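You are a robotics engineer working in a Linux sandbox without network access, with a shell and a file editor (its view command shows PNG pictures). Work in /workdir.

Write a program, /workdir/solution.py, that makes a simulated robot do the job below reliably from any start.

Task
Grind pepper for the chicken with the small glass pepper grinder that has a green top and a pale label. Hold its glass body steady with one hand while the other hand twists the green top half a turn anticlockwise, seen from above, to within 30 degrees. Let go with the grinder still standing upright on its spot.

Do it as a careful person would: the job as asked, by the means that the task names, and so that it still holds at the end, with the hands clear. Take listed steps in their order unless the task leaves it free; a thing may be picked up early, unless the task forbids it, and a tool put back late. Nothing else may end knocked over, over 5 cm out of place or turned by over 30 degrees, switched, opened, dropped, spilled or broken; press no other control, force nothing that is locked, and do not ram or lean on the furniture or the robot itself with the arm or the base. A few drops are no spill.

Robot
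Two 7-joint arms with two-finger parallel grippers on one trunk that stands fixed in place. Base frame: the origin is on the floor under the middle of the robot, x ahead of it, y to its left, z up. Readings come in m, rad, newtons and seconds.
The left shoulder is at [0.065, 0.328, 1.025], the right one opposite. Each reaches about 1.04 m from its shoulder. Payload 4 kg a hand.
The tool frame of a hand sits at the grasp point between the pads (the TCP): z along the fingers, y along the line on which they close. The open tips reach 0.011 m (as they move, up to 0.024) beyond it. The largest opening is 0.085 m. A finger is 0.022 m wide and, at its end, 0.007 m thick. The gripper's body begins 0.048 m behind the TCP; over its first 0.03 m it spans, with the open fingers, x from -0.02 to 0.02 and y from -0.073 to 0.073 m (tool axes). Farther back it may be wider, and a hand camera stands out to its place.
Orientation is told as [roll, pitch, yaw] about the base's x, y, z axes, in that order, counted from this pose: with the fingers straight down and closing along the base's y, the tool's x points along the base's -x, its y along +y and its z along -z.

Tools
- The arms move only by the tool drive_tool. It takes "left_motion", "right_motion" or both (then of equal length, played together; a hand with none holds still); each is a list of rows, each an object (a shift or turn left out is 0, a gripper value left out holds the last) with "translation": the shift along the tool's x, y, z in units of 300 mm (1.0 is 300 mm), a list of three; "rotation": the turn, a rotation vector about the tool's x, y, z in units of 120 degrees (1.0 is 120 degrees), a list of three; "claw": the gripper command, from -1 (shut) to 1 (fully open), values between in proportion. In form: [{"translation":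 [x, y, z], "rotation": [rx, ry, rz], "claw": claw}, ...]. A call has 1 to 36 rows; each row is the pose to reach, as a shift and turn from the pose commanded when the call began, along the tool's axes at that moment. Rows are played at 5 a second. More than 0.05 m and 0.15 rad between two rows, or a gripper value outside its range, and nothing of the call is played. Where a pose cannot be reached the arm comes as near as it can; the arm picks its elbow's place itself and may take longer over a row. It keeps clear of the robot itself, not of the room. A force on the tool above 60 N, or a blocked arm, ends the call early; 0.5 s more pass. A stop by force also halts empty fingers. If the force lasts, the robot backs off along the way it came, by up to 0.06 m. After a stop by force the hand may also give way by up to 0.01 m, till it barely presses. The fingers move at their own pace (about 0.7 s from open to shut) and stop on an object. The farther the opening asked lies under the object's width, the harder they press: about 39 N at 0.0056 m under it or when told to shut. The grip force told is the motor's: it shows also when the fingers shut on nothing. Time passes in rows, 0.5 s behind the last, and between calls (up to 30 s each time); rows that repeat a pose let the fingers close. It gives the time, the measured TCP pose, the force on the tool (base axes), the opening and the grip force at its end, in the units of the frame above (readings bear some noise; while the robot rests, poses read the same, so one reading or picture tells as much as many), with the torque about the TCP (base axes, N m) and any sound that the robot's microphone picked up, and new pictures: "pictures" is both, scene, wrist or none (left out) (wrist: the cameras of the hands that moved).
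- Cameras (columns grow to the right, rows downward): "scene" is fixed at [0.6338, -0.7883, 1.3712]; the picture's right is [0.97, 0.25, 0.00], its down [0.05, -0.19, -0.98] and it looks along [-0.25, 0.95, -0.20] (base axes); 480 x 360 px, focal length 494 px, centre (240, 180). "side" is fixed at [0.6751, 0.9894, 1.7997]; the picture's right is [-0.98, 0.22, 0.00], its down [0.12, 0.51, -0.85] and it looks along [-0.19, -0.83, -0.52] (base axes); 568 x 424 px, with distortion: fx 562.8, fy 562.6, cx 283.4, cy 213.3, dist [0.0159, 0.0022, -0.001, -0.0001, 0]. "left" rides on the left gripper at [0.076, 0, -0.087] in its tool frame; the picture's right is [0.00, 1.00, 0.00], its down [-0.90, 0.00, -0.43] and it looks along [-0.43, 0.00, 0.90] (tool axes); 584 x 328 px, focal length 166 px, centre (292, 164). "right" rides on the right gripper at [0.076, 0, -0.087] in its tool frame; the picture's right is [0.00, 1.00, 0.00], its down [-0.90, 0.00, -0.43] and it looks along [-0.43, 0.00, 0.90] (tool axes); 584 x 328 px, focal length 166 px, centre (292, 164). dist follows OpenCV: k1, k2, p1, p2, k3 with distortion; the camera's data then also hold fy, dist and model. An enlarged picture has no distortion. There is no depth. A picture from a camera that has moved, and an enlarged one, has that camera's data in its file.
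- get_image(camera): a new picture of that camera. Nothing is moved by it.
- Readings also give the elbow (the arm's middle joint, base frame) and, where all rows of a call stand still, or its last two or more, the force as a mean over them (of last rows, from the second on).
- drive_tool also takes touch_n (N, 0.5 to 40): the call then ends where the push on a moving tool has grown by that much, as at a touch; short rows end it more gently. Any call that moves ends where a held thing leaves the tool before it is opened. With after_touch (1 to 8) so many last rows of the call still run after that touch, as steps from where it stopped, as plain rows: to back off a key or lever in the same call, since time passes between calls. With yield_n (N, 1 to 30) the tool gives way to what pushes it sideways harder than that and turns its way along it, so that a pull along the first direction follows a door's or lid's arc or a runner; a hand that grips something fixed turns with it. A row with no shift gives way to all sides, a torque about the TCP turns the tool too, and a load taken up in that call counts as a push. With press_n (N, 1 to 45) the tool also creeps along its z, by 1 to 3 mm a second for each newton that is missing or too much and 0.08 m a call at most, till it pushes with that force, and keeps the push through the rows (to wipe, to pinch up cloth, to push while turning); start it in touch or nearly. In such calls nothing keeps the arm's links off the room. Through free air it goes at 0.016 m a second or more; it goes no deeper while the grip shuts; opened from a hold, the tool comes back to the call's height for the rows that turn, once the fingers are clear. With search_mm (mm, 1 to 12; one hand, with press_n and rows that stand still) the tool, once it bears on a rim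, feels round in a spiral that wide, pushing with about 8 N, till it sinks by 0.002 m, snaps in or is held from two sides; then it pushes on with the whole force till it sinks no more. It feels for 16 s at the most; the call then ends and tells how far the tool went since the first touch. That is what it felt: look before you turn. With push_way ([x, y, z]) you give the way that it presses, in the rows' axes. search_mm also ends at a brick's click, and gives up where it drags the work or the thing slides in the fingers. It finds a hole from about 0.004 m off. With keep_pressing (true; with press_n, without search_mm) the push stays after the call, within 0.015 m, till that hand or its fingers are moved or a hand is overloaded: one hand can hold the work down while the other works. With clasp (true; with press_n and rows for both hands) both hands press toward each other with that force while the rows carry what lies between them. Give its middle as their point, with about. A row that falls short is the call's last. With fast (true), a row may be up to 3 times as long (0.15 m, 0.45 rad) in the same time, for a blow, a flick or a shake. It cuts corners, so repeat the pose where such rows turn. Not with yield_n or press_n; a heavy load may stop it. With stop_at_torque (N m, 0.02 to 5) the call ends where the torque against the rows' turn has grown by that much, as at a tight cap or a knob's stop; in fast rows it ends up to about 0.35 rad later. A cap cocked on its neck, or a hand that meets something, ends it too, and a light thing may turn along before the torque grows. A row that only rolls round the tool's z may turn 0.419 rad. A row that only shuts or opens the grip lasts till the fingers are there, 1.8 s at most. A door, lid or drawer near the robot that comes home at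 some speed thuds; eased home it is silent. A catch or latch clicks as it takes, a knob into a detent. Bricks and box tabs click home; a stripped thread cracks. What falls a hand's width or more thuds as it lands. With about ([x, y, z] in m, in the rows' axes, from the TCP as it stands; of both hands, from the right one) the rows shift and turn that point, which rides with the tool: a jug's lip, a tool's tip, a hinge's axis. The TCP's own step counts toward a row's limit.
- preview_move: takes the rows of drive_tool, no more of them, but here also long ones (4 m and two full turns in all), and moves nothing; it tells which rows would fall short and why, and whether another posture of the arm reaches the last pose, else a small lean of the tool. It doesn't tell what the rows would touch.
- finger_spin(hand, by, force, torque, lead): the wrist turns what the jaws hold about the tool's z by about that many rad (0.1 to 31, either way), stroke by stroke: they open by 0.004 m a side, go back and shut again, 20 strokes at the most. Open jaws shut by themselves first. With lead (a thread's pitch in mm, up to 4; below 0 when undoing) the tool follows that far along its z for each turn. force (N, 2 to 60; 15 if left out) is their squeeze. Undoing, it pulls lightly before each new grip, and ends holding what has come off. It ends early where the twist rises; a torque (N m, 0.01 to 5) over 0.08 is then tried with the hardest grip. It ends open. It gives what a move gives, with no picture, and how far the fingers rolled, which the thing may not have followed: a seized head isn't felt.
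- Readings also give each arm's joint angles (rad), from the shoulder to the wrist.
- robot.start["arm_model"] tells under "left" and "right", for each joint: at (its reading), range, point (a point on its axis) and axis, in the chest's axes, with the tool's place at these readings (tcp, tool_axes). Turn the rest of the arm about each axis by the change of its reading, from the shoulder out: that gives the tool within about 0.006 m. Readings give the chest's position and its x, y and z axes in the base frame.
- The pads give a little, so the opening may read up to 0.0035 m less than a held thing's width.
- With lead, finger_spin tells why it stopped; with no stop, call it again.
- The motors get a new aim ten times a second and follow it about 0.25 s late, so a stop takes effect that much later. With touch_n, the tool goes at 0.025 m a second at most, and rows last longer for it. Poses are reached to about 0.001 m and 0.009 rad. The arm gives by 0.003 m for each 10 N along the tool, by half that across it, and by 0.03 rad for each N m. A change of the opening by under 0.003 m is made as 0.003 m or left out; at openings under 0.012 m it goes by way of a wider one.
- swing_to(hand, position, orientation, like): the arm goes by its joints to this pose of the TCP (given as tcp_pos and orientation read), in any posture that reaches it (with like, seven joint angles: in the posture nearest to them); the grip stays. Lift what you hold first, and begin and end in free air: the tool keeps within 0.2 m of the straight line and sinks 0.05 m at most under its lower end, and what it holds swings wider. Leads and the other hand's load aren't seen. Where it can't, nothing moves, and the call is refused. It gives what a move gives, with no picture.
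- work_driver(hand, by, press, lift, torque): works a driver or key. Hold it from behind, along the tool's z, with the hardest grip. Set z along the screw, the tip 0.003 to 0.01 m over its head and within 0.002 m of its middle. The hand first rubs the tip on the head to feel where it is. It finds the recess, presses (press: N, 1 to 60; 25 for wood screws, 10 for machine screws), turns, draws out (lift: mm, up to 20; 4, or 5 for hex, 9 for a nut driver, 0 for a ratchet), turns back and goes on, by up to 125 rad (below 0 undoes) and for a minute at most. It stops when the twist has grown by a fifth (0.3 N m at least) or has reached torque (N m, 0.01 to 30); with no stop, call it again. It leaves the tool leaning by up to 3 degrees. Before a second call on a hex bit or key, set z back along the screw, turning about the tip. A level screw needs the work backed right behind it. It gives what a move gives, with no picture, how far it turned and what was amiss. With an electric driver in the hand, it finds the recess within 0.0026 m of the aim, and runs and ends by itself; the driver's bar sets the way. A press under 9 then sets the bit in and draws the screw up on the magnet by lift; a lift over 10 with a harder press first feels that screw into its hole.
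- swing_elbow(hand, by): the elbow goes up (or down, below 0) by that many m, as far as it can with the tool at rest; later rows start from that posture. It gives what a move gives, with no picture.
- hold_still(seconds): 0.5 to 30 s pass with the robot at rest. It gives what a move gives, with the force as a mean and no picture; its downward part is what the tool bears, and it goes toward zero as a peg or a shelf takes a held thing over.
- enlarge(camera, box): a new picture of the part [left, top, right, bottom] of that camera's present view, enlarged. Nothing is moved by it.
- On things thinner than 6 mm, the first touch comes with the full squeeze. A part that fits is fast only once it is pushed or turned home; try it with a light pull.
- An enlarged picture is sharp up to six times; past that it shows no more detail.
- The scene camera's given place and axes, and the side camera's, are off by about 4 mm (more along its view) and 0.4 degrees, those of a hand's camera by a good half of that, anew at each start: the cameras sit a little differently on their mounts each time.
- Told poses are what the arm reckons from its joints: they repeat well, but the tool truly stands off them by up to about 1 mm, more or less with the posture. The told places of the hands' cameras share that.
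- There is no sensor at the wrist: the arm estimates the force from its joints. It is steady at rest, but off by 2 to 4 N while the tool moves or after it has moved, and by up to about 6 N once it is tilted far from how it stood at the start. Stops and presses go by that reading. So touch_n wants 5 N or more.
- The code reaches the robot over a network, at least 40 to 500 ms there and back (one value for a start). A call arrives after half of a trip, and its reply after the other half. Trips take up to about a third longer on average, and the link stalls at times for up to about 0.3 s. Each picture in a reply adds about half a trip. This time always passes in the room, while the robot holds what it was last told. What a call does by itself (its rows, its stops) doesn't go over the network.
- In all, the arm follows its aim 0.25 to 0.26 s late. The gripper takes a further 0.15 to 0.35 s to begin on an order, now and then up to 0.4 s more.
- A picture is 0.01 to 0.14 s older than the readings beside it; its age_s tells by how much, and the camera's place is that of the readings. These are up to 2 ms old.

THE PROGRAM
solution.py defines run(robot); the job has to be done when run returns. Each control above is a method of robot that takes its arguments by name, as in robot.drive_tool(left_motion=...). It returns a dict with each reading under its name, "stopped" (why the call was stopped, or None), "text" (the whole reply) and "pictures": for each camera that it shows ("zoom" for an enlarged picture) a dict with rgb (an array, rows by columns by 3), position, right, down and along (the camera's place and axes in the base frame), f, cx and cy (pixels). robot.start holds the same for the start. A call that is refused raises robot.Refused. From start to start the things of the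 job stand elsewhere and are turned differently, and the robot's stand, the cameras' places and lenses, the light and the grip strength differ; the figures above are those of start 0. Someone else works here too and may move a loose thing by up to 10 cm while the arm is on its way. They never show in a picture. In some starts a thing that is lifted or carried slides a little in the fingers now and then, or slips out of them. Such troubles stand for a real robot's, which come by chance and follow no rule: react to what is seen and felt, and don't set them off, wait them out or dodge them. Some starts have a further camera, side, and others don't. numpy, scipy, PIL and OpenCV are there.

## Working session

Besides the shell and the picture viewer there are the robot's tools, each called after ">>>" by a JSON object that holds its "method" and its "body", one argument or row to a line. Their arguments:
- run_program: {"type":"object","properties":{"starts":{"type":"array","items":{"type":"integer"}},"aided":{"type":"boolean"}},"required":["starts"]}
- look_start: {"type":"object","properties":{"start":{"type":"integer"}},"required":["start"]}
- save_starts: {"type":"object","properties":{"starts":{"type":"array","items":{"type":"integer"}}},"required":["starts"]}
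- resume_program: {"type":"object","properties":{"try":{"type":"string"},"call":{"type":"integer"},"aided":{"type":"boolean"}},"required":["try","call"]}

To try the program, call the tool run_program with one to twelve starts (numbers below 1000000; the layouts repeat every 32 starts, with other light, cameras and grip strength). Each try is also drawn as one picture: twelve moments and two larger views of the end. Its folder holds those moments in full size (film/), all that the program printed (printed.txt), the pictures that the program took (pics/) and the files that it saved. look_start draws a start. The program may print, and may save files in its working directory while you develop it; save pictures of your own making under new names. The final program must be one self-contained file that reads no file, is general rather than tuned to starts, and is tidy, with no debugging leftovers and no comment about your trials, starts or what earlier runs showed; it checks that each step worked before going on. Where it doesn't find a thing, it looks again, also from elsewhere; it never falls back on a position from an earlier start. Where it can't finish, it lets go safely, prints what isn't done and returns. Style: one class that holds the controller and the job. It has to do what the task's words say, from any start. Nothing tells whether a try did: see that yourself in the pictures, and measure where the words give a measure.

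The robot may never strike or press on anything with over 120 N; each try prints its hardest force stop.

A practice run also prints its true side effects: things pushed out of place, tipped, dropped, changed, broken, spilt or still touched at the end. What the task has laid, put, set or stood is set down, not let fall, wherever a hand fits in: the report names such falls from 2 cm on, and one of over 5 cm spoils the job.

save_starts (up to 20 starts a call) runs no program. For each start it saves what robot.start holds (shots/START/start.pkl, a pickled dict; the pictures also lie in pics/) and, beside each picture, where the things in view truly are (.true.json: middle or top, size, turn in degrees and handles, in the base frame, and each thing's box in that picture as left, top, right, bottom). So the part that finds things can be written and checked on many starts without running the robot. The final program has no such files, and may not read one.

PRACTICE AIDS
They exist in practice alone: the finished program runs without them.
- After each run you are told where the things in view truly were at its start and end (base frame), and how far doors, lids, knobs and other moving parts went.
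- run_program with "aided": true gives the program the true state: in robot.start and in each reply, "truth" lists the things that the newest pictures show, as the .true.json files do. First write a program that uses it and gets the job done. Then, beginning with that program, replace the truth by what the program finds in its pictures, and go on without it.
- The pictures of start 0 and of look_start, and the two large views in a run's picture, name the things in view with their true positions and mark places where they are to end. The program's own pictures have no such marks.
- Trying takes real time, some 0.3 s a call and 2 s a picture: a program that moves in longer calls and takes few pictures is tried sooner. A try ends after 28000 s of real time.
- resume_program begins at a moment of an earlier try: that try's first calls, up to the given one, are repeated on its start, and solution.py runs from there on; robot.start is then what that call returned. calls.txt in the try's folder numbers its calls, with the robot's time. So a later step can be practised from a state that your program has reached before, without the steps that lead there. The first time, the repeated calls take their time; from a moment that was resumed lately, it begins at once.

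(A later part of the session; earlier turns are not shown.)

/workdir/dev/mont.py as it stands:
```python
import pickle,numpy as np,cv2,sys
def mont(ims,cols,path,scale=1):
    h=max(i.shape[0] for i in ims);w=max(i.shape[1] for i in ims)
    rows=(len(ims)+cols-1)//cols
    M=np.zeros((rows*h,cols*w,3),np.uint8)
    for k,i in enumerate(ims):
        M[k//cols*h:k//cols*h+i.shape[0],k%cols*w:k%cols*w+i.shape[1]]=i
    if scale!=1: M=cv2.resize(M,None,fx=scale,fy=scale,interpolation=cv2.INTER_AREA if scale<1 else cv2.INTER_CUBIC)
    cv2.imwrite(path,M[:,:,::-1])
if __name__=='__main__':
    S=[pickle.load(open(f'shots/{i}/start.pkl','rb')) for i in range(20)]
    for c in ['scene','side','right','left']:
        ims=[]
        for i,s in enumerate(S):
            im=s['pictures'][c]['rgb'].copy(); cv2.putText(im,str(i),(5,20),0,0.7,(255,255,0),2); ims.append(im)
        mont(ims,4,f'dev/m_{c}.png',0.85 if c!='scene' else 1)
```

View /workdir/dev/m_scene.png

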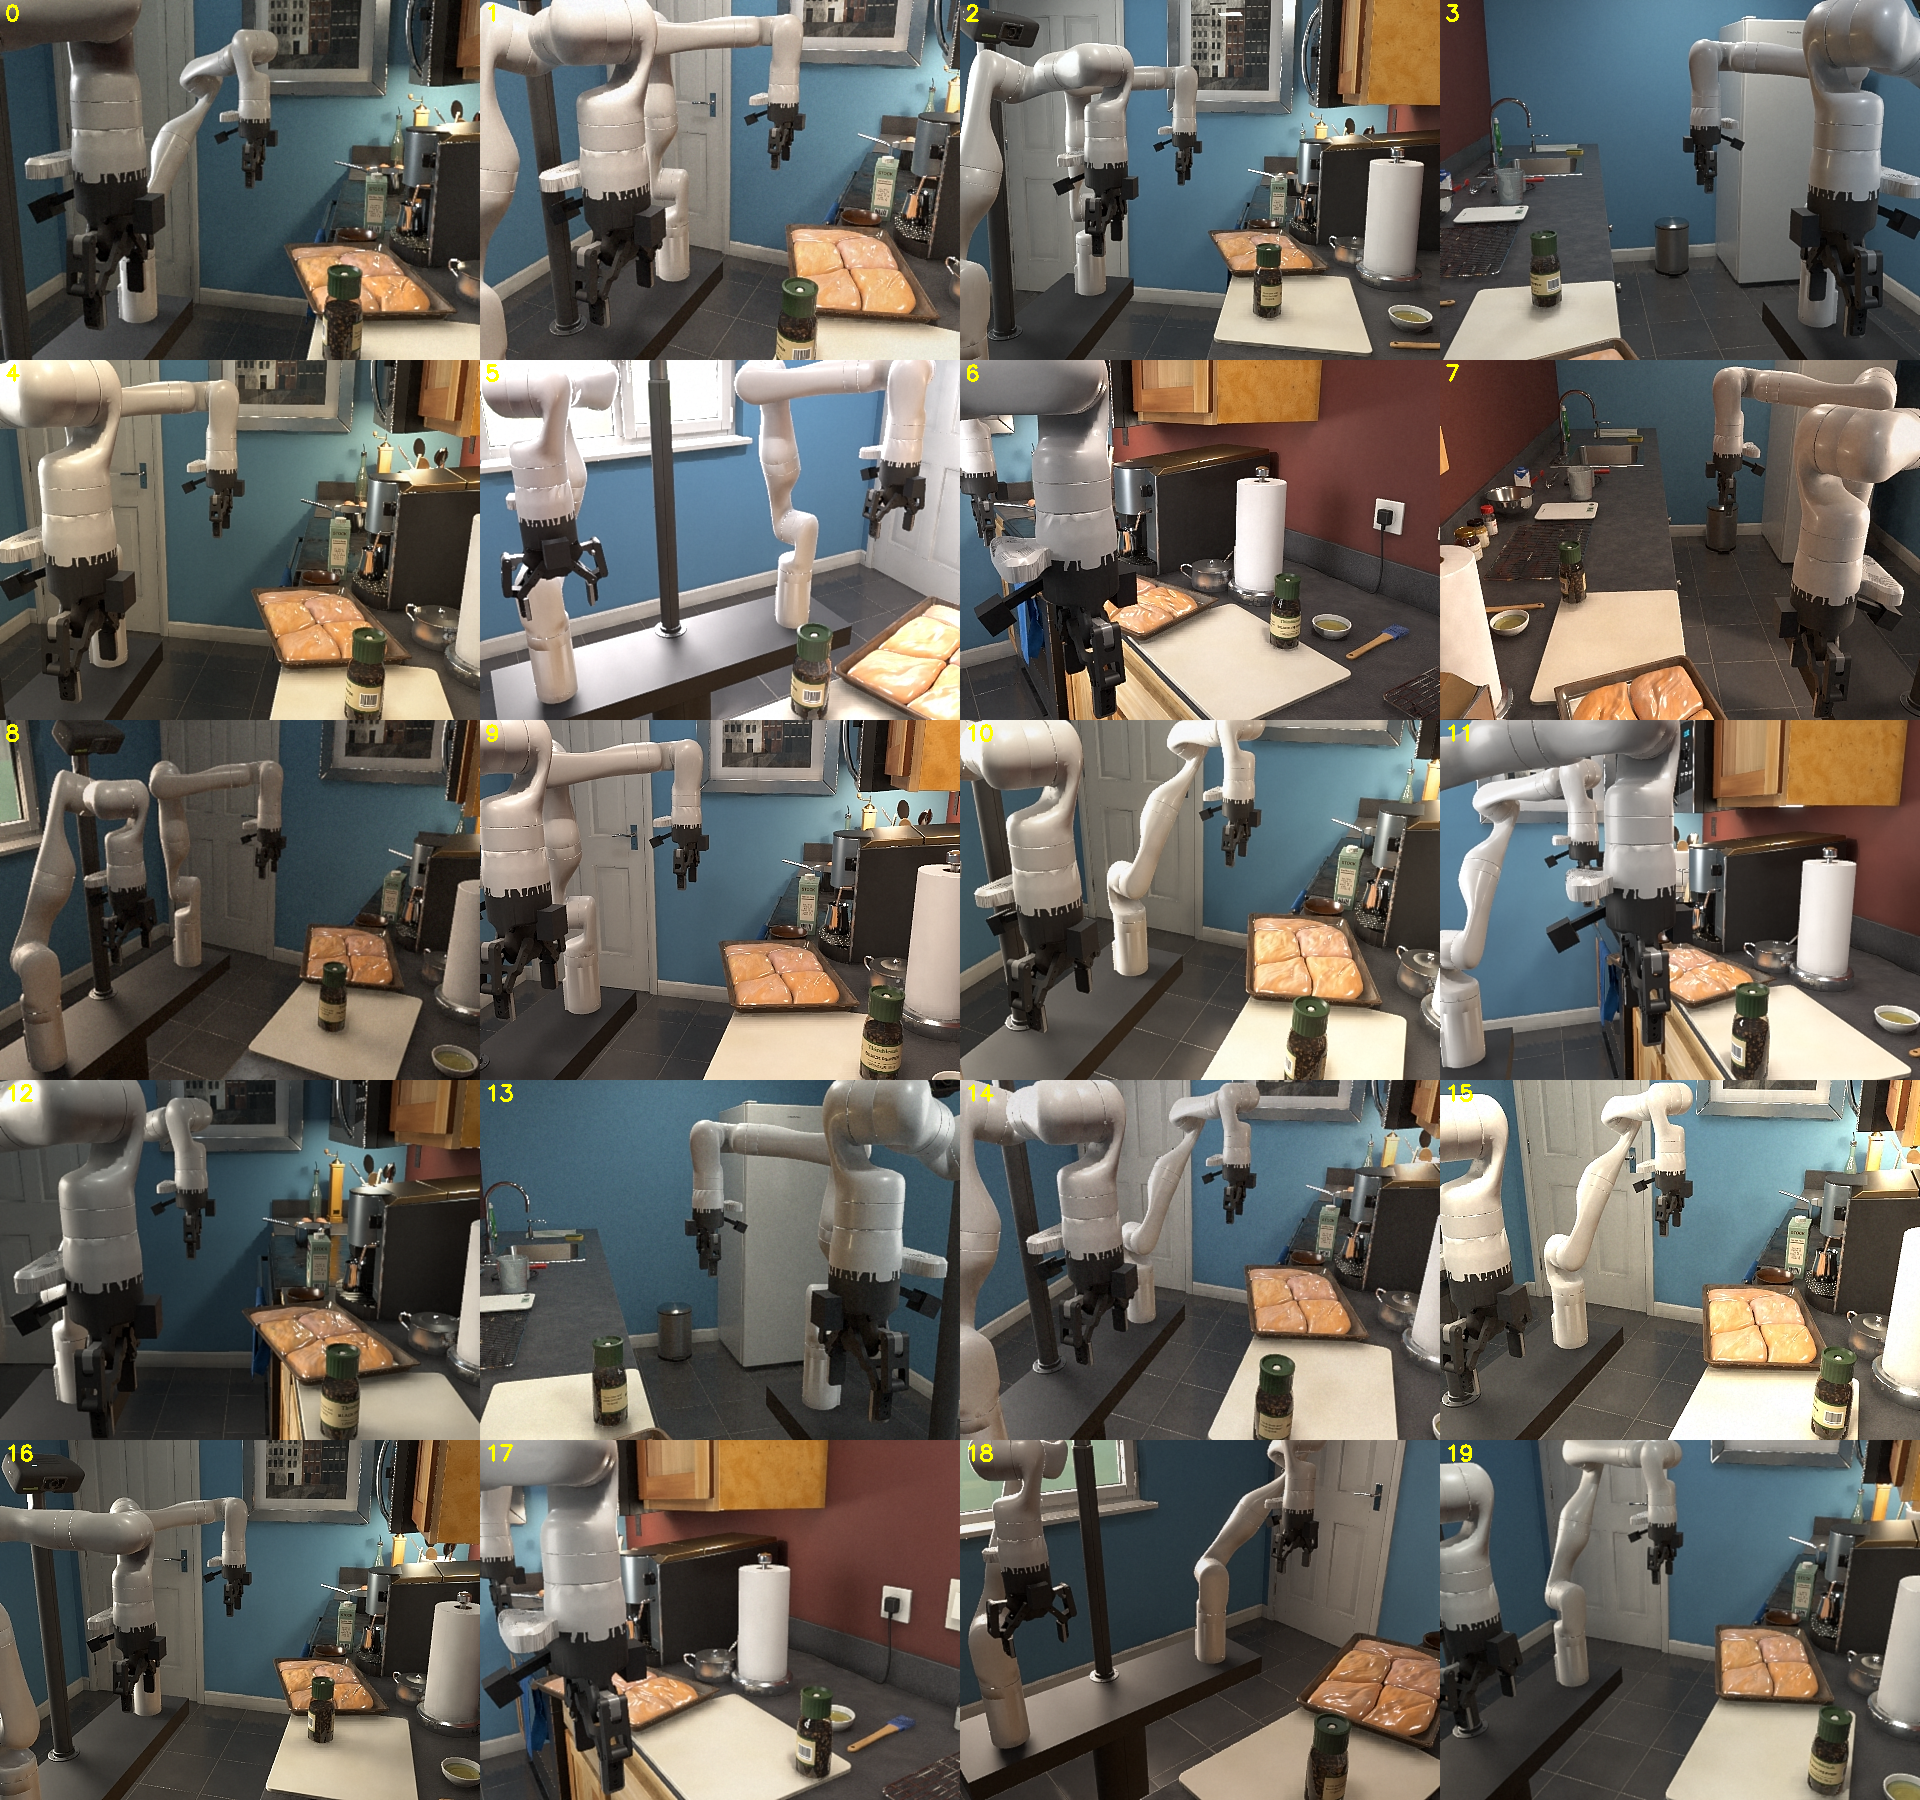

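View /workdir/dev/m_side.png

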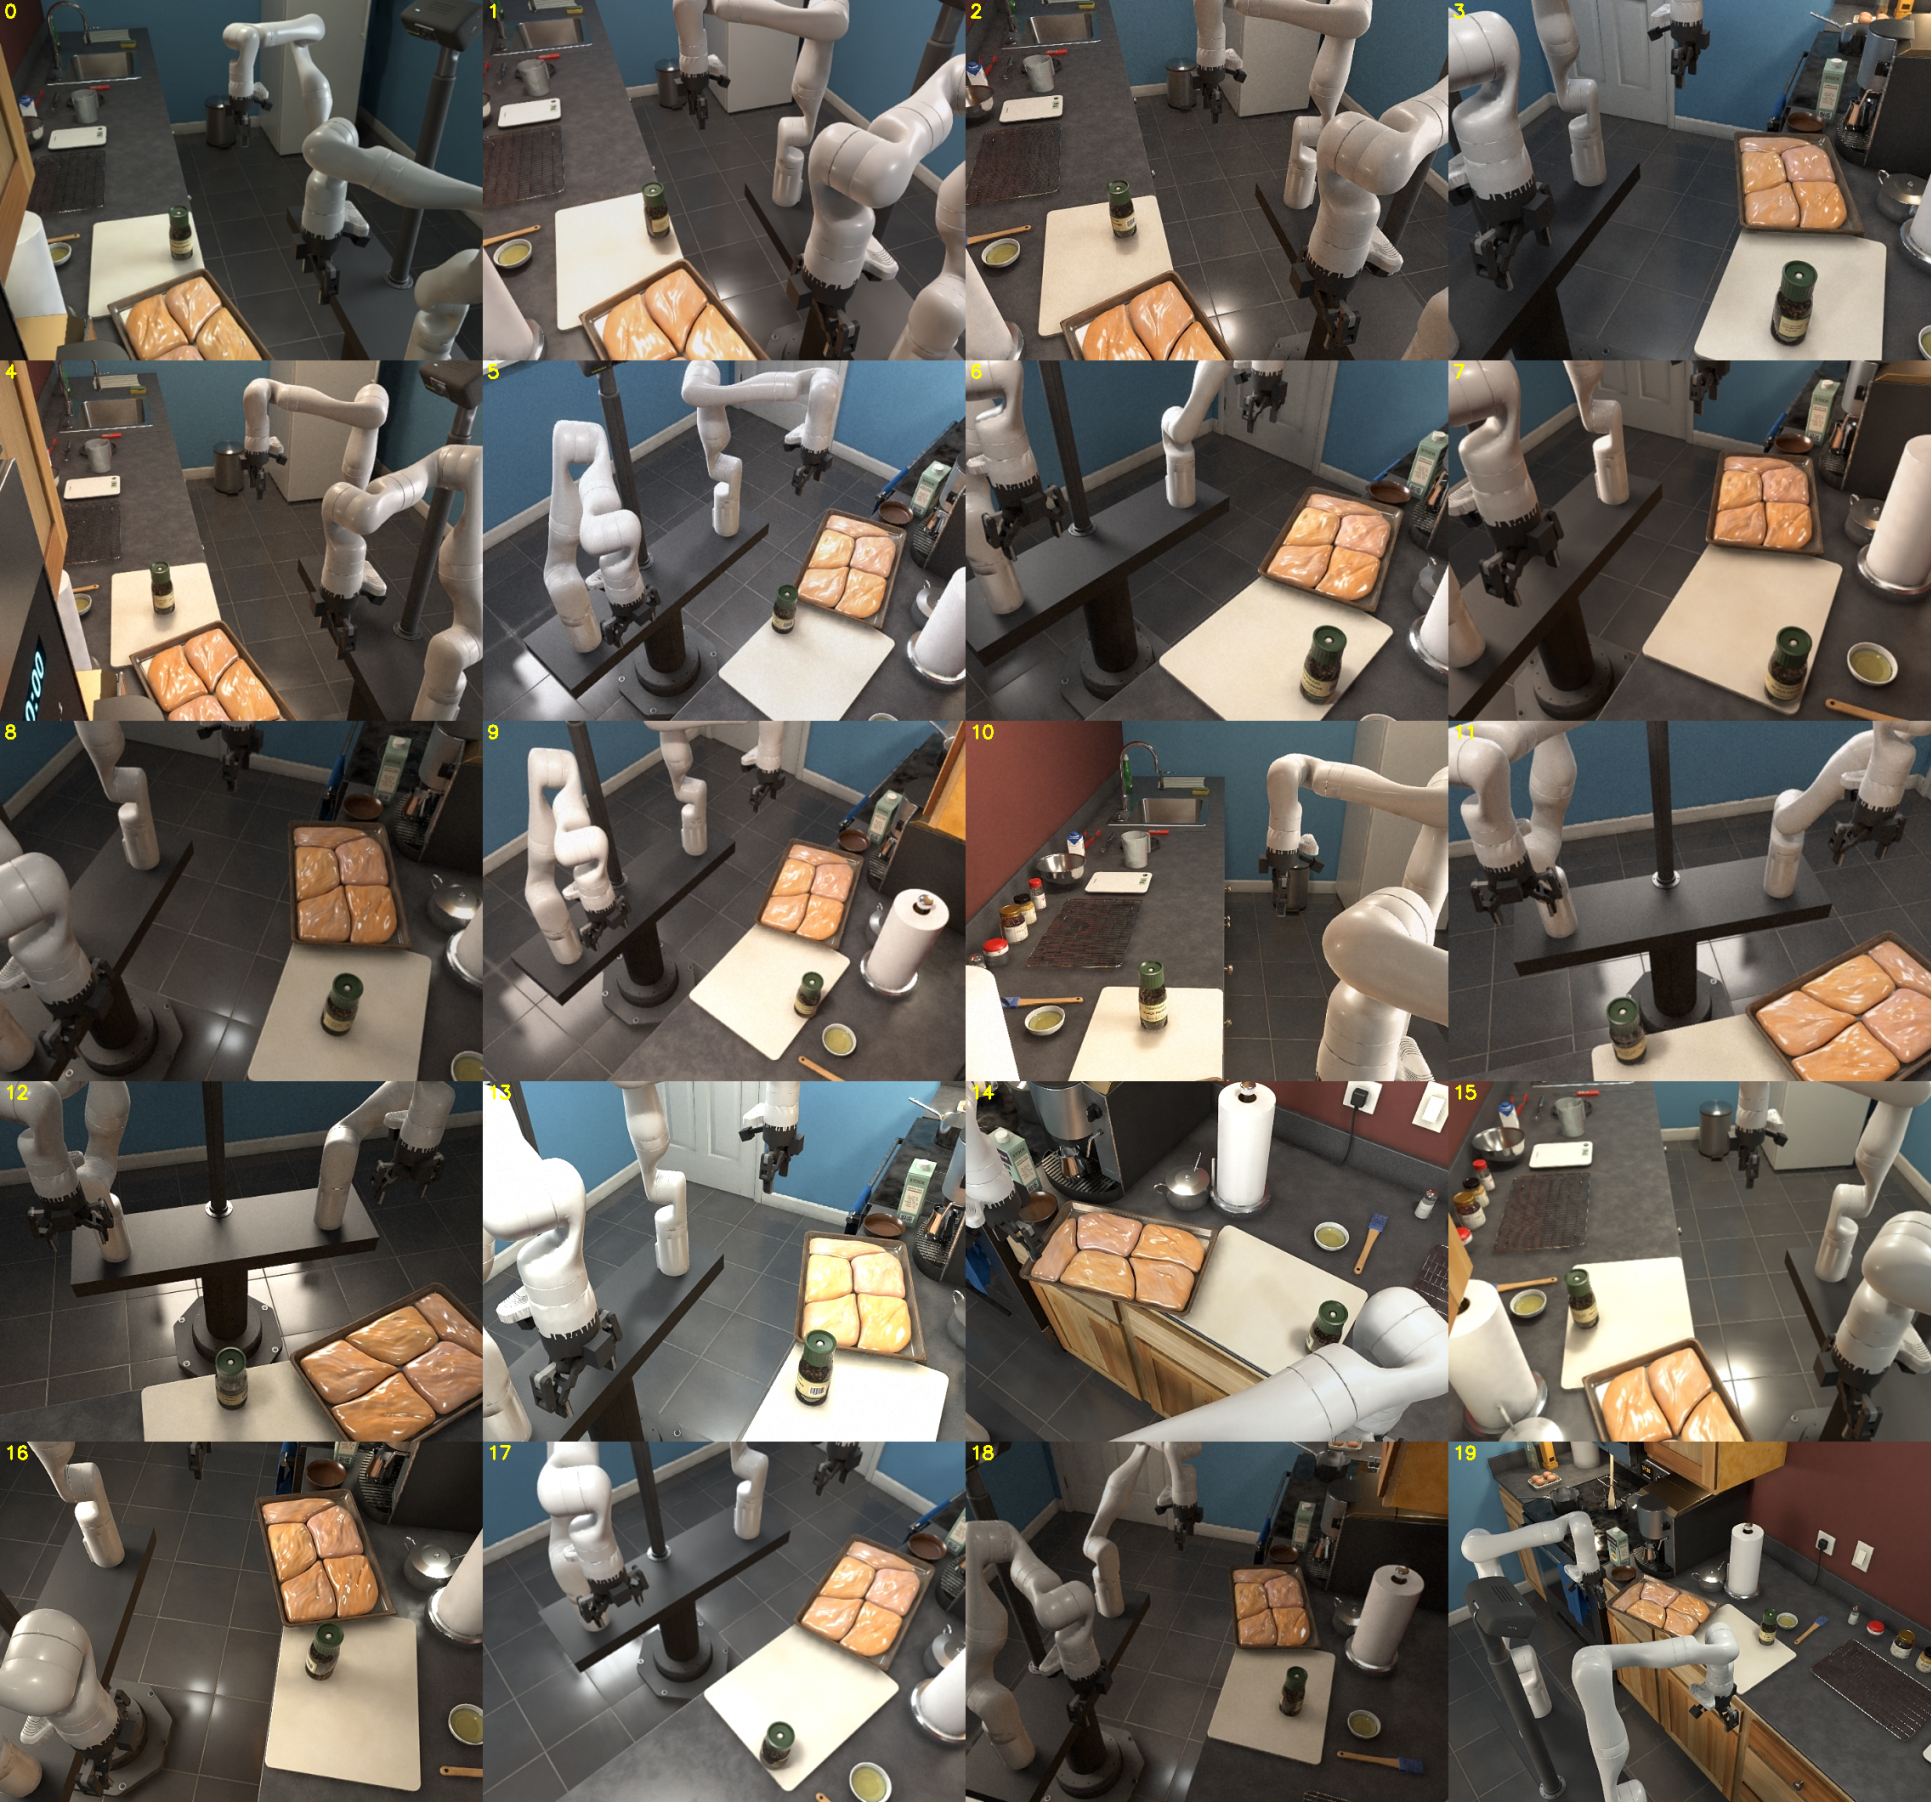

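```bash
cd /workdir; cat > dev/crop.py <<'E'
import pickle,numpy as np,cv2,json
from mont import mont
ims=[]
for i in range(20):
    s=pickle.load(open(f'shots/{i}/start.pkl','rb'))
    for c in ['scene','side']:
        T={t['name']:t for t in json.load(open(f'shots/{i}/pics/000_{c}.true.json'))['things']}
        a=T['pepper grinder']['box'];b=T['grinder head']['box']
        cx=(min(a[0],b[0])+max(a[2],b[2]))//2; cy=(min(a[1],b[1])+max(a[3],b[3]))//2
        im=np.pad(s['pictures'][c]['rgb'],((100,100),(100,100),(0,0)))
        ims.append(cv2.resize(im[cy+100-60:cy+160,cx+100-30:cx+130],None,fx=3,fy=3,interpolation=cv2.INTER_CUBIC))
mont(ims,10,'dev/crops.png')
E
python3 dev/crop.py
```

```text
(no output)
```

View /workdir/dev/crops.png

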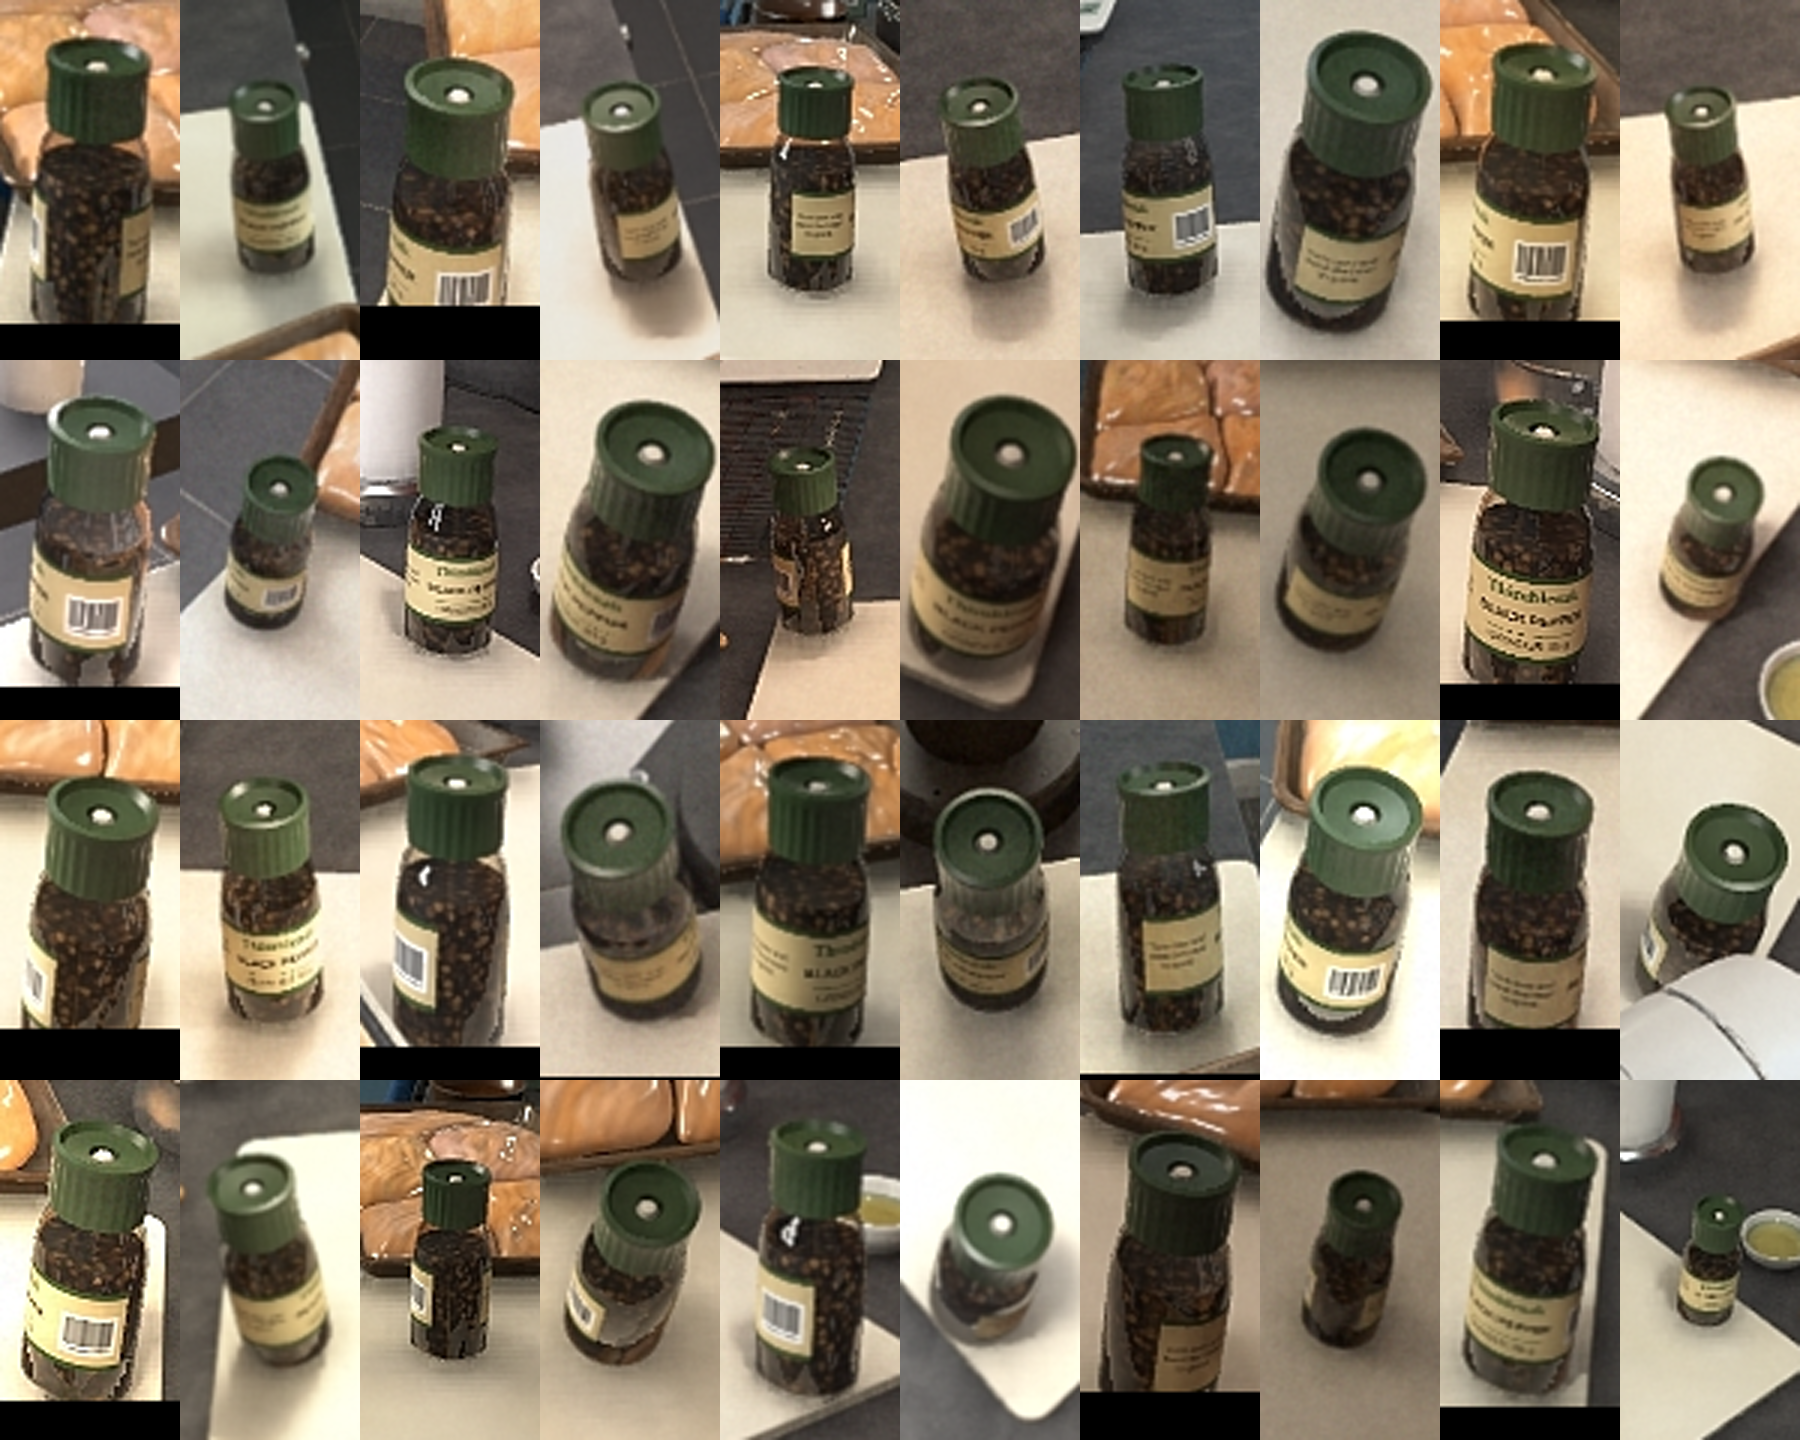

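View /workdir/dev/m_left.png

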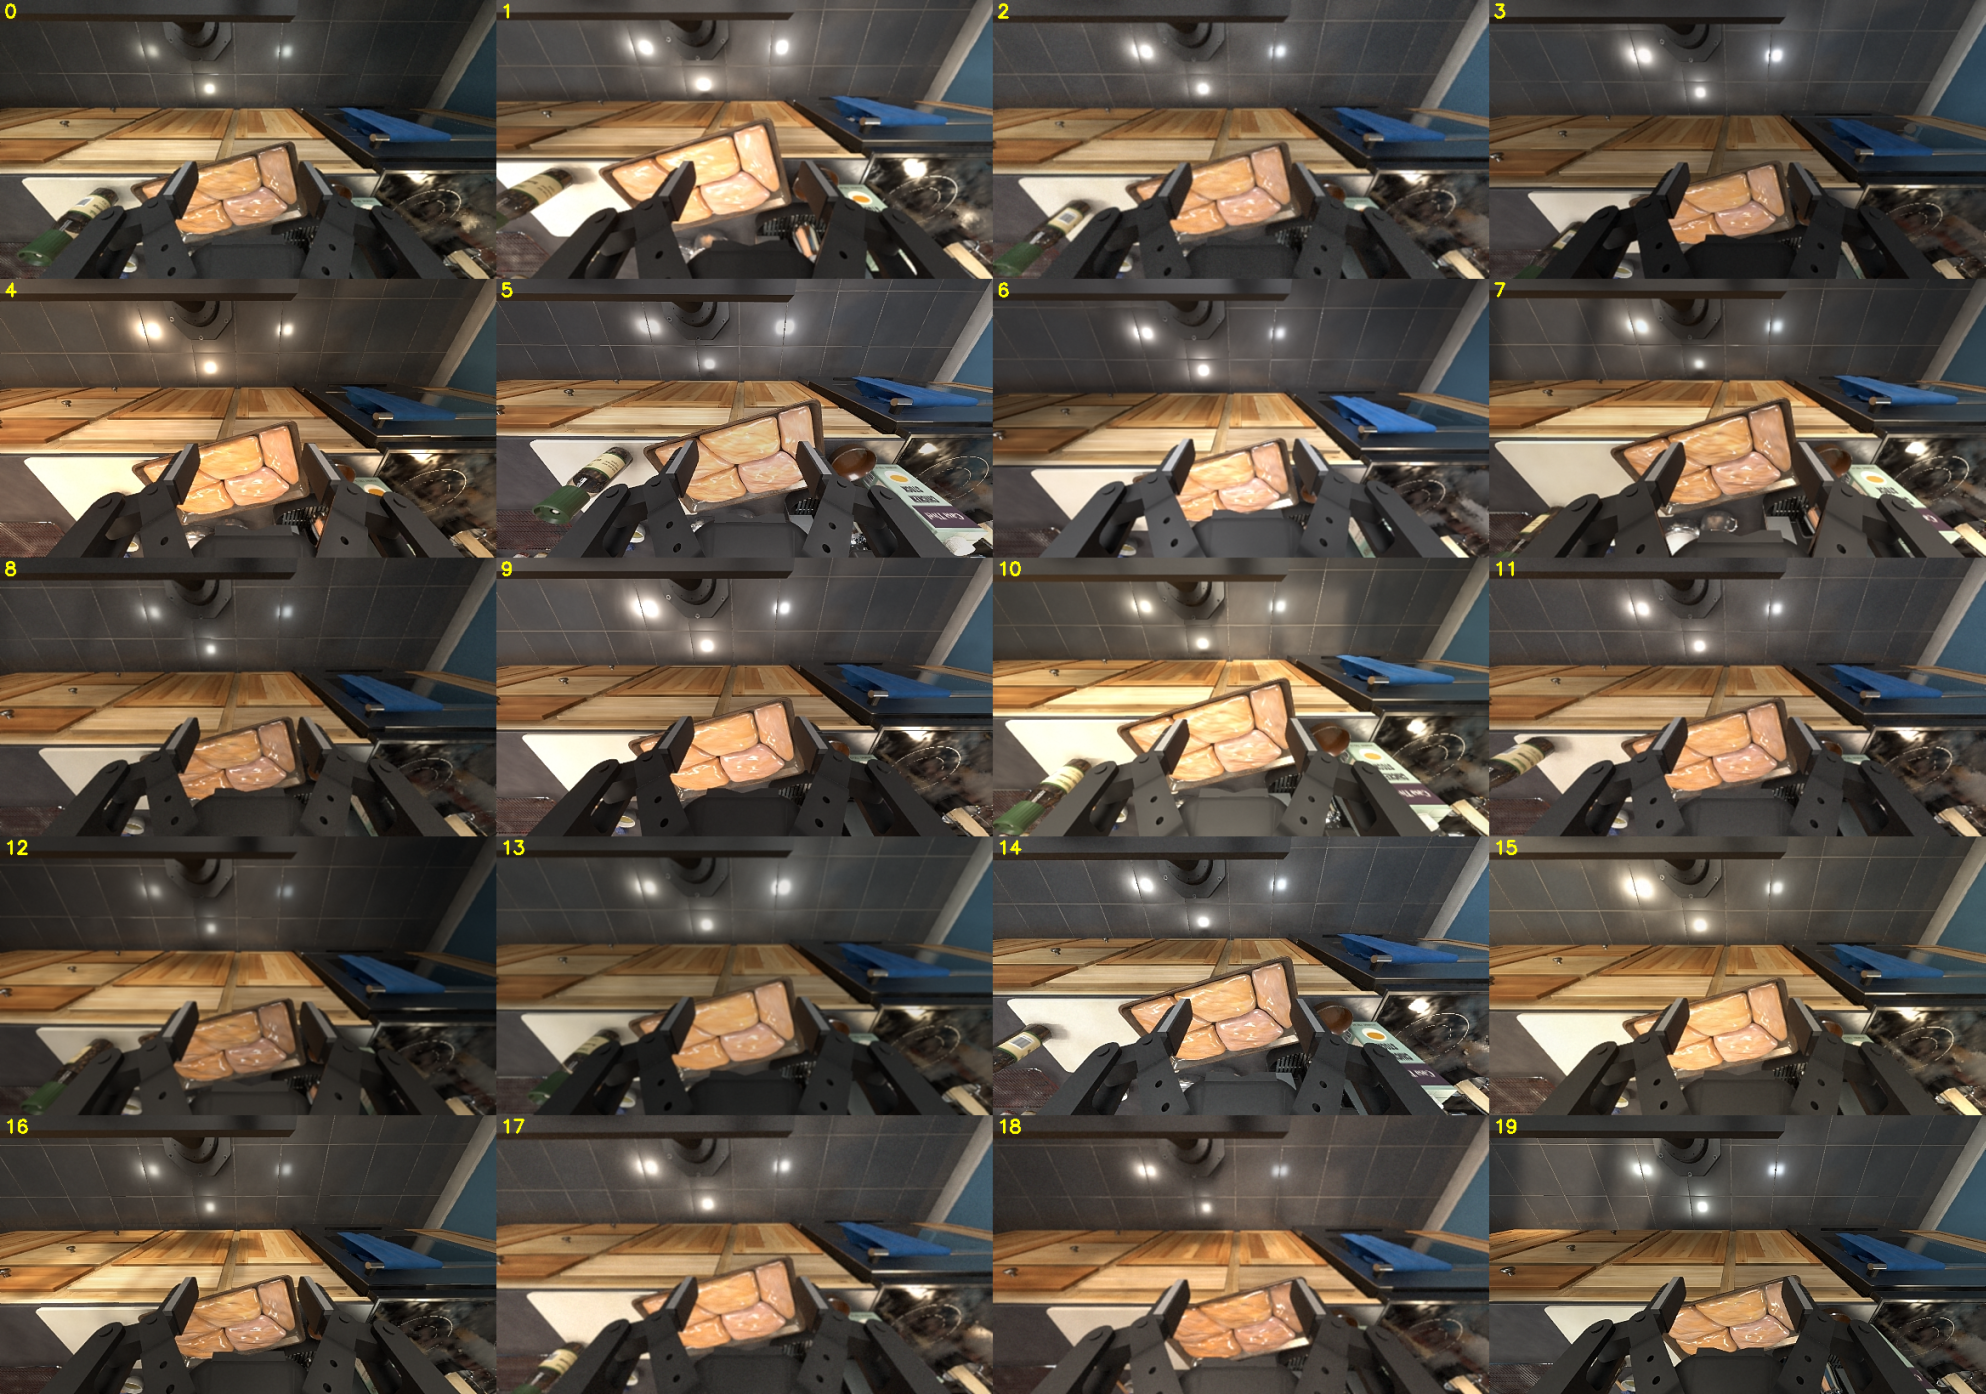

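```bash
cd /workdir; cat > solution.py <<'E'
import numpy as np, pickle
from scipy.spatial.transform import Rotation as Rot
R0=np.diag([-1.,1,-1])
def proj(c,P):
    d=np.asarray(P)-c['position']; z=d@c['along']
    return np.array([c['cx']+c['f']*(d@c['right'])/z, c['cy']+c['f']*(d@c['down'])/z])
def run(robot):
    s=robot.start
    print([m for m in dir(robot) if not m.startswith('_')])
    print(s.get('truth'))
    out={}
    g=[t for t in s['truth'] if t['name']=='pepper grinder'][0] if isinstance(s['truth'],list) else None
    c=s['pictures']['scene']
    u=proj(c,np.array(s['right_tcp_pos'])+[0,0,0.09])
    for k in range(2):
        r=robot.enlarge(camera='scene',box=[int(max(0,u[0]-110)),int(max(0,u[1]-110)),int(u[0]+110),int(min(360,u[1]+110))])
        out[f'hand{k}']=(r['pictures'],s['right_tcp_pos'],s['right_orientation'])
        print({k:v for k,v in r.items() if k not in('pictures','truth')})
        print({k:(v if k!='rgb' else v.shape) for k,v in r['pictures']['zoom'].items()})
        if k==0:
            a=np.arctan2(c['right'][1],c['right'][0])
            rows=[{'rotation':[0,0,-(a)/np.radians(120)*i/3]} for i in (1,2,3)]
            s=robot.drive_tool(right_motion=rows,pictures='none')
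            print(s['text'])
    rows=[{'rotation':[0,0,-np.radians(90)/np.radians(120)*i/6]} for i in range(1,7)]
    print(robot.preview_move(right_motion=rows))
    s=robot.drive_tool(right_motion=rows,pictures='none')
    r=robot.enlarge(camera='scene',box=[int(max(0,u[0]-110)),int(max(0,u[1]-110)),int(u[0]+110),int(min(360,u[1]+110))])
    out['hand2']=(r['pictures'],s['right_tcp_pos'],s['right_orientation'])
    print(s['text'])
    u=proj(c,np.array(g['centre'])+[0,0,0.02])
    r=robot.enlarge(camera='scene',box=[int(u[0]-50),int(u[1]-50),int(u[0]+50),int(min(360,u[1]+50))])
    out['g']=(r['pictures'],g)
    pickle.dump(out,open('geo.pkl','wb'))
E
```

```text
(no output)
```

>>> {"method": "run_program", "body": {
  "starts": [2],
  "aided": true
}}

```text
start 2: the program ran to its end; ended at 5 s after 7 calls; force stops 0; side effects: none; picture: runs/002_start2/film.png
truly, at the start (base frame, m): pepper grinder middle [0.654, -0.135, 0.985], turned 116.0 degrees; grinder head middle [0.654, -0.135, 1.061], turned to -0.0 degrees (shut 0.0, open 360.0); chicken breast middle [0.546, 0.286, 0.935]; chicken breast middle [0.542, 0.417, 0.929]; baking sheet middle [0.619, 0.276, 0.932], turned -72.0 degrees; chicken breast middle [0.655, 0.355, 0.935]; chicken breast middle [0.606, 0.143, 0.938]; brown dish middle [0.614, 0.564, 0.928], turned -90.0 degrees; chicken breast middle [0.701, 0.201, 0.936]; hot water knob middle [0.779, 0.452, 1.173], turned to 0.0 degrees (shut 0.0, open 90.0); carton cap middle [0.662, 0.669, 1.088], turned -90.0 degrees
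truly, at the end (base frame, m): pepper grinder middle [0.654, -0.135, 0.985], turned 116.0 degrees; grinder head middle [0.654, -0.135, 1.061], turned to -0.0 degrees (shut 0.0, open 360.0); chicken breast middle [0.546, 0.286, 0.935]; chicken breast middle [0.542, 0.417, 0.929]; baking sheet middle [0.619, 0.276, 0.932], turned -72.0 degrees; chicken breast middle [0.655, 0.355, 0.935]; chicken breast middle [0.606, 0.143, 0.938]; brown dish middle [0.614, 0.564, 0.928], turned -90.0 degrees; chicken breast middle [0.701, 0.201, 0.936]; hot water knob middle [0.779, 0.452, 1.173], turned to 0.0 degrees (shut 0.0, open 90.0); carton cap middle [0.662, 0.669, 1.088], turned -90.0 degrees
truly, parts that move: grinder head turns from 0 (shut) to 360 (open) degrees: -0 at the start, -0 to -0 on the way, -0 at the end; hot water knob turns from 0 (shut) to 90 (open) degrees: 0 at the start, 0 to 0 on the way, 0 at the end
dles': [[0.654, -0.135, 1.06]], 'moves': 'turns', 'axis': [0.0, 0.0, 1.0], 'pivot': [0.654, -0.135, 0.923], 'now': -0.0, 'shut_open': [0.0, 360.0]}, {'name': 'chicken breast', 'centre': [0.546, 0.286, 0.935], 'corners': [[0.607, 0.246, 0.933], [0.567, 0.371, 0.929], [0.483, 0.347, 0.926], [0.534, 0.179, 0.929]], 'top_z': 0.954}, {'name': 'chicken breast', 'centre': [0.542, 0.417, 0.929], 'corners': [[0.633, 0.451, 0.932], [0.634, 0.475, 0.924], [0.458, 0.42, 0.928], [0.483, 0.36, 0.927]], 'top_z': 0.942}, {'name': 'baking sheet', 'centre': [0.619, 0.276, 0.932], 'size': [0.42, 0.265, 0.025], 'yaw': -72.0, 'tilt': 2, 'foot_top_z': [0.914, 0.951]}, {'name': 'chicken breast', 'centre': [0.655, 0.355, 0.935], 'corners': [[0.724, 0.3, 0.934], [0.673, 0.443, 0.928], [0.586, 0.392, 0.929], [0.619, 0.273, 0.932]], 'top_z': 0.954}, {'name': 'chicken breast', 'centre':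 [0.606, 0.143, 0.938], 'corners': [[0.666, 0.102, 0.936], [0.628, 0.246, 0.932], [0.543, 0.172, 0.934], [0.571, 0.066, 0.941]], 'top_z': 0.956}, {'name': 'brown dish', 'centre': [0.614, 0.564, 0.928], 'size': [0.114, 0.114, 0.028], 'yaw': -90.0, 'tilt': 0, 'foot_top_z': [0.914, 0.942]}, {'name': 'chicken breast', 'centre': [0.701, 0.201, 0.936], 'corners': [[0.762, 0.159, 0.934], [0.73, 0.286, 0.934], [0.632, 0.256, 0.935], [0.681, 0.099, 0.931]], 'top_z': 0.953}, {'name': 'hot water knob', 'centre': [0.779, 0.452, 1.173], 'handles': [[0.769, 0.452, 1.173]], 'moves': 'turns', 'axis': [1.0, 0.0, 0.0], 'pivot': [0.79, 0.452, 1.173], 'now': 0.0, 'shut_open': [0.0, 90.0]}, {'name': 'carton cap', 'centre': [0.662, 0.669, 1.088], 'size': [0.031, 0.031, 0.013], 'yaw': -90.0, 'tilt': 0, 'foot_top_z': [1.081, 1.094]}], 'pictures': {}}
clock: 4.0
left_tcp_pos: [0.374, 0.3349, 1.1295]
left_orientation: [0.002, -0.002, 0.0]
left_wrist_force: [0.1, 0.7, 0.0]
left_torque: [-0.15, -0.14, 0.07]
left_grip_width: 0.0852
left_gripper_force: 0.1
left_joint angles: [-1.855, -0.255, -1.456, 1.567, -0.251, 1.602, -2.745]
left_elbow: [0.0811, 0.219, 1.4302]
right_tcp_pos: [0.374, -0.3361, 1.1289]
right_orientation: [0.002, -0.005, 1.754]
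right_wrist_force: [0.4, -0.3, 2.1]
right_torque: [-0.03, 0.07, 0.1]
right_grip_width: 0.0852
right_gripper_force: 0.1
right_joint angles: [-2.021, -0.075, -1.85, 1.567, -0.075, 1.559, -1.216]
right_elbow: [0.0639, -0.29, 1.4441]
right joints allow a turn about the tool's z of: [2.793, -4.189]
chest position: [0.0, 0.0, 1.0247]
chest axes: [[1.0, 0.0, 0.0], [0.0, 1.0, 0.0], [0.0, 0.0, 1.0]]
```

```bash
cd /workdir; ls -R runs/002_start2 | head -40; cut -c1-900 runs/002_start2/printed.txt | head -60; cat runs/002_start2/calls.txt | cut -c1-200
```

```text
runs/002_start2:
calls.txt
film
film.png
geo.pkl
pics
printed.txt
solution.py

runs/002_start2/film:
00_0s.png
01_0s.png
02_0s.png
03_0s.png
04_0s.png
05_0s.png
06_5s.png
07_5s.png
08_5s.png
09_5s.png
10_5s.png
11_5s.png

runs/002_start2/pics:
000_left.json
000_left.png
000_right.json
000_right.png
000_scene.json
000_scene.png
000_side.json
000_side.png
001_zoom.json
001_zoom.png
003_zoom.json
003_zoom.png
006_zoom.json
006_zoom.png
007_zoom.json
007_zoom.png
['Refused', 'start']
[{'name': 'pepper grinder', 'centre': [0.654, -0.135, 0.985], 'size': [0.061, 0.061, 0.122], 'yaw': 116.0, 'tilt': 0, 'foot_top_z': [0.924, 1.046]}, {'name': 'grinder head', 'centre': [0.654, -0.135, 1.061], 'handles': [[0.654, -0.135, 1.06]], 'moves': 'turns', 'axis': [0.0, 0.0, 1.0], 'pivot': [0.654, -0.135, 0.923], 'now': -0.0, 'shut_open': [0.0, 360.0]}, {'name': 'chicken breast', 'centre': [0.546, 0.286, 0.935], 'corners': [[0.607, 0.246, 0.933], [0.567, 0.371, 0.929], [0.483, 0.347, 0.926], [0.534, 0.179, 0.929]], 'top_z': 0.954}, {'name': 'chicken breast', 'centre': [0.542, 0.417, 0.929], 'corners': [[0.633, 0.451, 0.932], [0.634, 0.475, 0.924], [0.458, 0.42, 0.928], [0.483, 0.36, 0.927]], 'top_z': 0.942}, {'name': 'baking sheet', 'centre':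 [0.619, 0.276, 0.932], 'size': [0.42, 0.265, 0.025], 'yaw': -72.0, 'tilt': 2, 'foot_top_z': [0.914, 0.951]}, {'name': 'chicken breast', 'centr
{'stopped': None, 'text': '1.64 times; it has an f, cx and cy of its own', '1.64 times; it has an f, cx and cy of its own': ''}
{'position': array([ 0.6861, -1.1548,  1.3923]), 'right': array([0.9841, 0.1777, 0.    ]), 'down': array([ 0.0299, -0.1657, -0.9857]), 'along': array([-0.1752,  0.97  , -0.1684]), 'f': 809.3, 'cx': 390.5, 'cy': 157.1, 'age_s': 0.118, 'rgb': (360, 480, 3)}
clock: 1.5
left_tcp_pos: [0.374, 0.3348, 1.1295]
left_orientation: [0.002, -0.002, 0.0]
left_wrist_force: [-0.1, 0.0, 0.0]
left_torque: [0.03, -0.03, 0.0]
left_grip_width: 0.0852
left_gripper_force: 0.1
left_joint angles: [-1.855, -0.255, -1.456, 1.567, -0.251, 1.602, -2.745]
left_elbow: [0.0811, 0.219, 1.4302]
right_tcp_pos: [0.3736, -0.3355, 1.129]
right_orientation: [0.004, 0.0, 0.178]
right_wrist_force: [-0.4, 0.1, -0.8]
right_torque: [-0.18, -0.28, 0.12]
right_grip_width: 0.0852
right_gripper_force: 0.2
right_joint angles: [-1.874, -0.283, -1.429, 1.569, -0.283, 1.614, -2.525]
right_elbow: [0.087, -0.2089, 1.4271]
right joints allow a turn about the tool's z of: [1.222, -5.76]
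chest position: [0.0, 0.0, 1.0247]
chest axes: [[1.0, 0.0, 0.0], [0.0, 1.0, 0.0], [0.0, 0.0, 1.0]]
{'stopped': None, 'text': '1.64 times; it has an f, cx and cy of its own', '1.64 times; it has an f, cx and cy of its own': ''}
{'position': array([ 0.6861, -1.1548,  1.3923]), 'right': array([0.9841, 0.1777, 0.    ]), 'down': array([ 0.0299, -0.1657, -0.9857]), 'along': array([-0.1752,  0.97  , -0.1684]), 'f': 809.3, 'cx': 390.5, 'cy': 157.1, 'age_s': 0.107, 'rgb': (360, 480, 3)}
{'stopped': None, 'text': 'every row is in reach', 'every row is in reach': '', 'truth': [{'name': 'pepper grinder', 'centre': [0.654, -0.135, 0.985], 'size': [0.061, 0.061, 0.122], 'yaw': 116.0, 'tilt': 0, 'foot_top_z': [0.924, 1.046]}, {'name': 'grinder head', 'centre': [0.654, -0.135, 1.061], 'handles': [[0.654, -0.135, 1.06]], 'moves': 'turns', 'axis': [0.0, 0.0, 1.0], 'pivot': [0.654, -0.135, 0.923], 'now': -0.0, 'shut_open': [0.0, 360.0]}, {'name': 'chicken breast', 'centre': [0.546, 0.286, 0.935], 'corners': [[0.607, 0.246, 0.933], [0.567, 0.371, 0.929], [0.483, 0.347, 0.926], [0.534, 0.179, 0.929]], 'top_z': 0.954}, {'name': 'chicken breast', 'centre': [0.542, 0.417, 0.929], 'corners': [[0.633, 0.451, 0.932], [0.634, 0.475, 0.924], [0.458, 0.42, 0.928], [0.483, 0.36, 0.927]], 'top_z': 0.942}, {'name': 'baking sheet', 'centre': [0.619, 0.276, 0.932], 'size': [0.42, 0.265, 0.025], 
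clock: 4.0
left_tcp_pos: [0.374, 0.3349, 1.1295]
left_orientation: [0.002, -0.002, 0.0]
left_wrist_force: [0.1, 0.7, 0.0]
left_torque: [-0.15, -0.14, 0.07]
left_grip_width: 0.0852
left_gripper_force: 0.1
left_joint angles: [-1.855, -0.255, -1.456, 1.567, -0.251, 1.602, -2.745]
left_elbow: [0.0811, 0.219, 1.4302]
right_tcp_pos: [0.374, -0.3361, 1.1289]
right_orientation: [0.002, -0.005, 1.754]
right_wrist_force: [0.4, -0.3, 2.1]
right_torque: [-0.03, 0.07, 0.1]
right_grip_width: 0.0852
right_gripper_force: 0.1
right_joint angles: [-2.021, -0.075, -1.85, 1.567, -0.075, 1.559, -1.216]
right_elbow: [0.0639, -0.29, 1.4441]
right joints allow a turn about the tool's z of: [2.793, -4.189]
chest position: [0.0, 0.0, 1.0247]
chest axes: [[1.0, 0.0, 0.0], [0.0, 1.0, 0.0], [0.0, 0.0, 1.0]]
1 0.1 s enlarge
2 1.5 s drive_tool
3 1.6 s enlarge
4 1.9 s preview_move
5 4.0 s drive_tool
6 4.1 s enlarge
7 4.4 s enlarge
```

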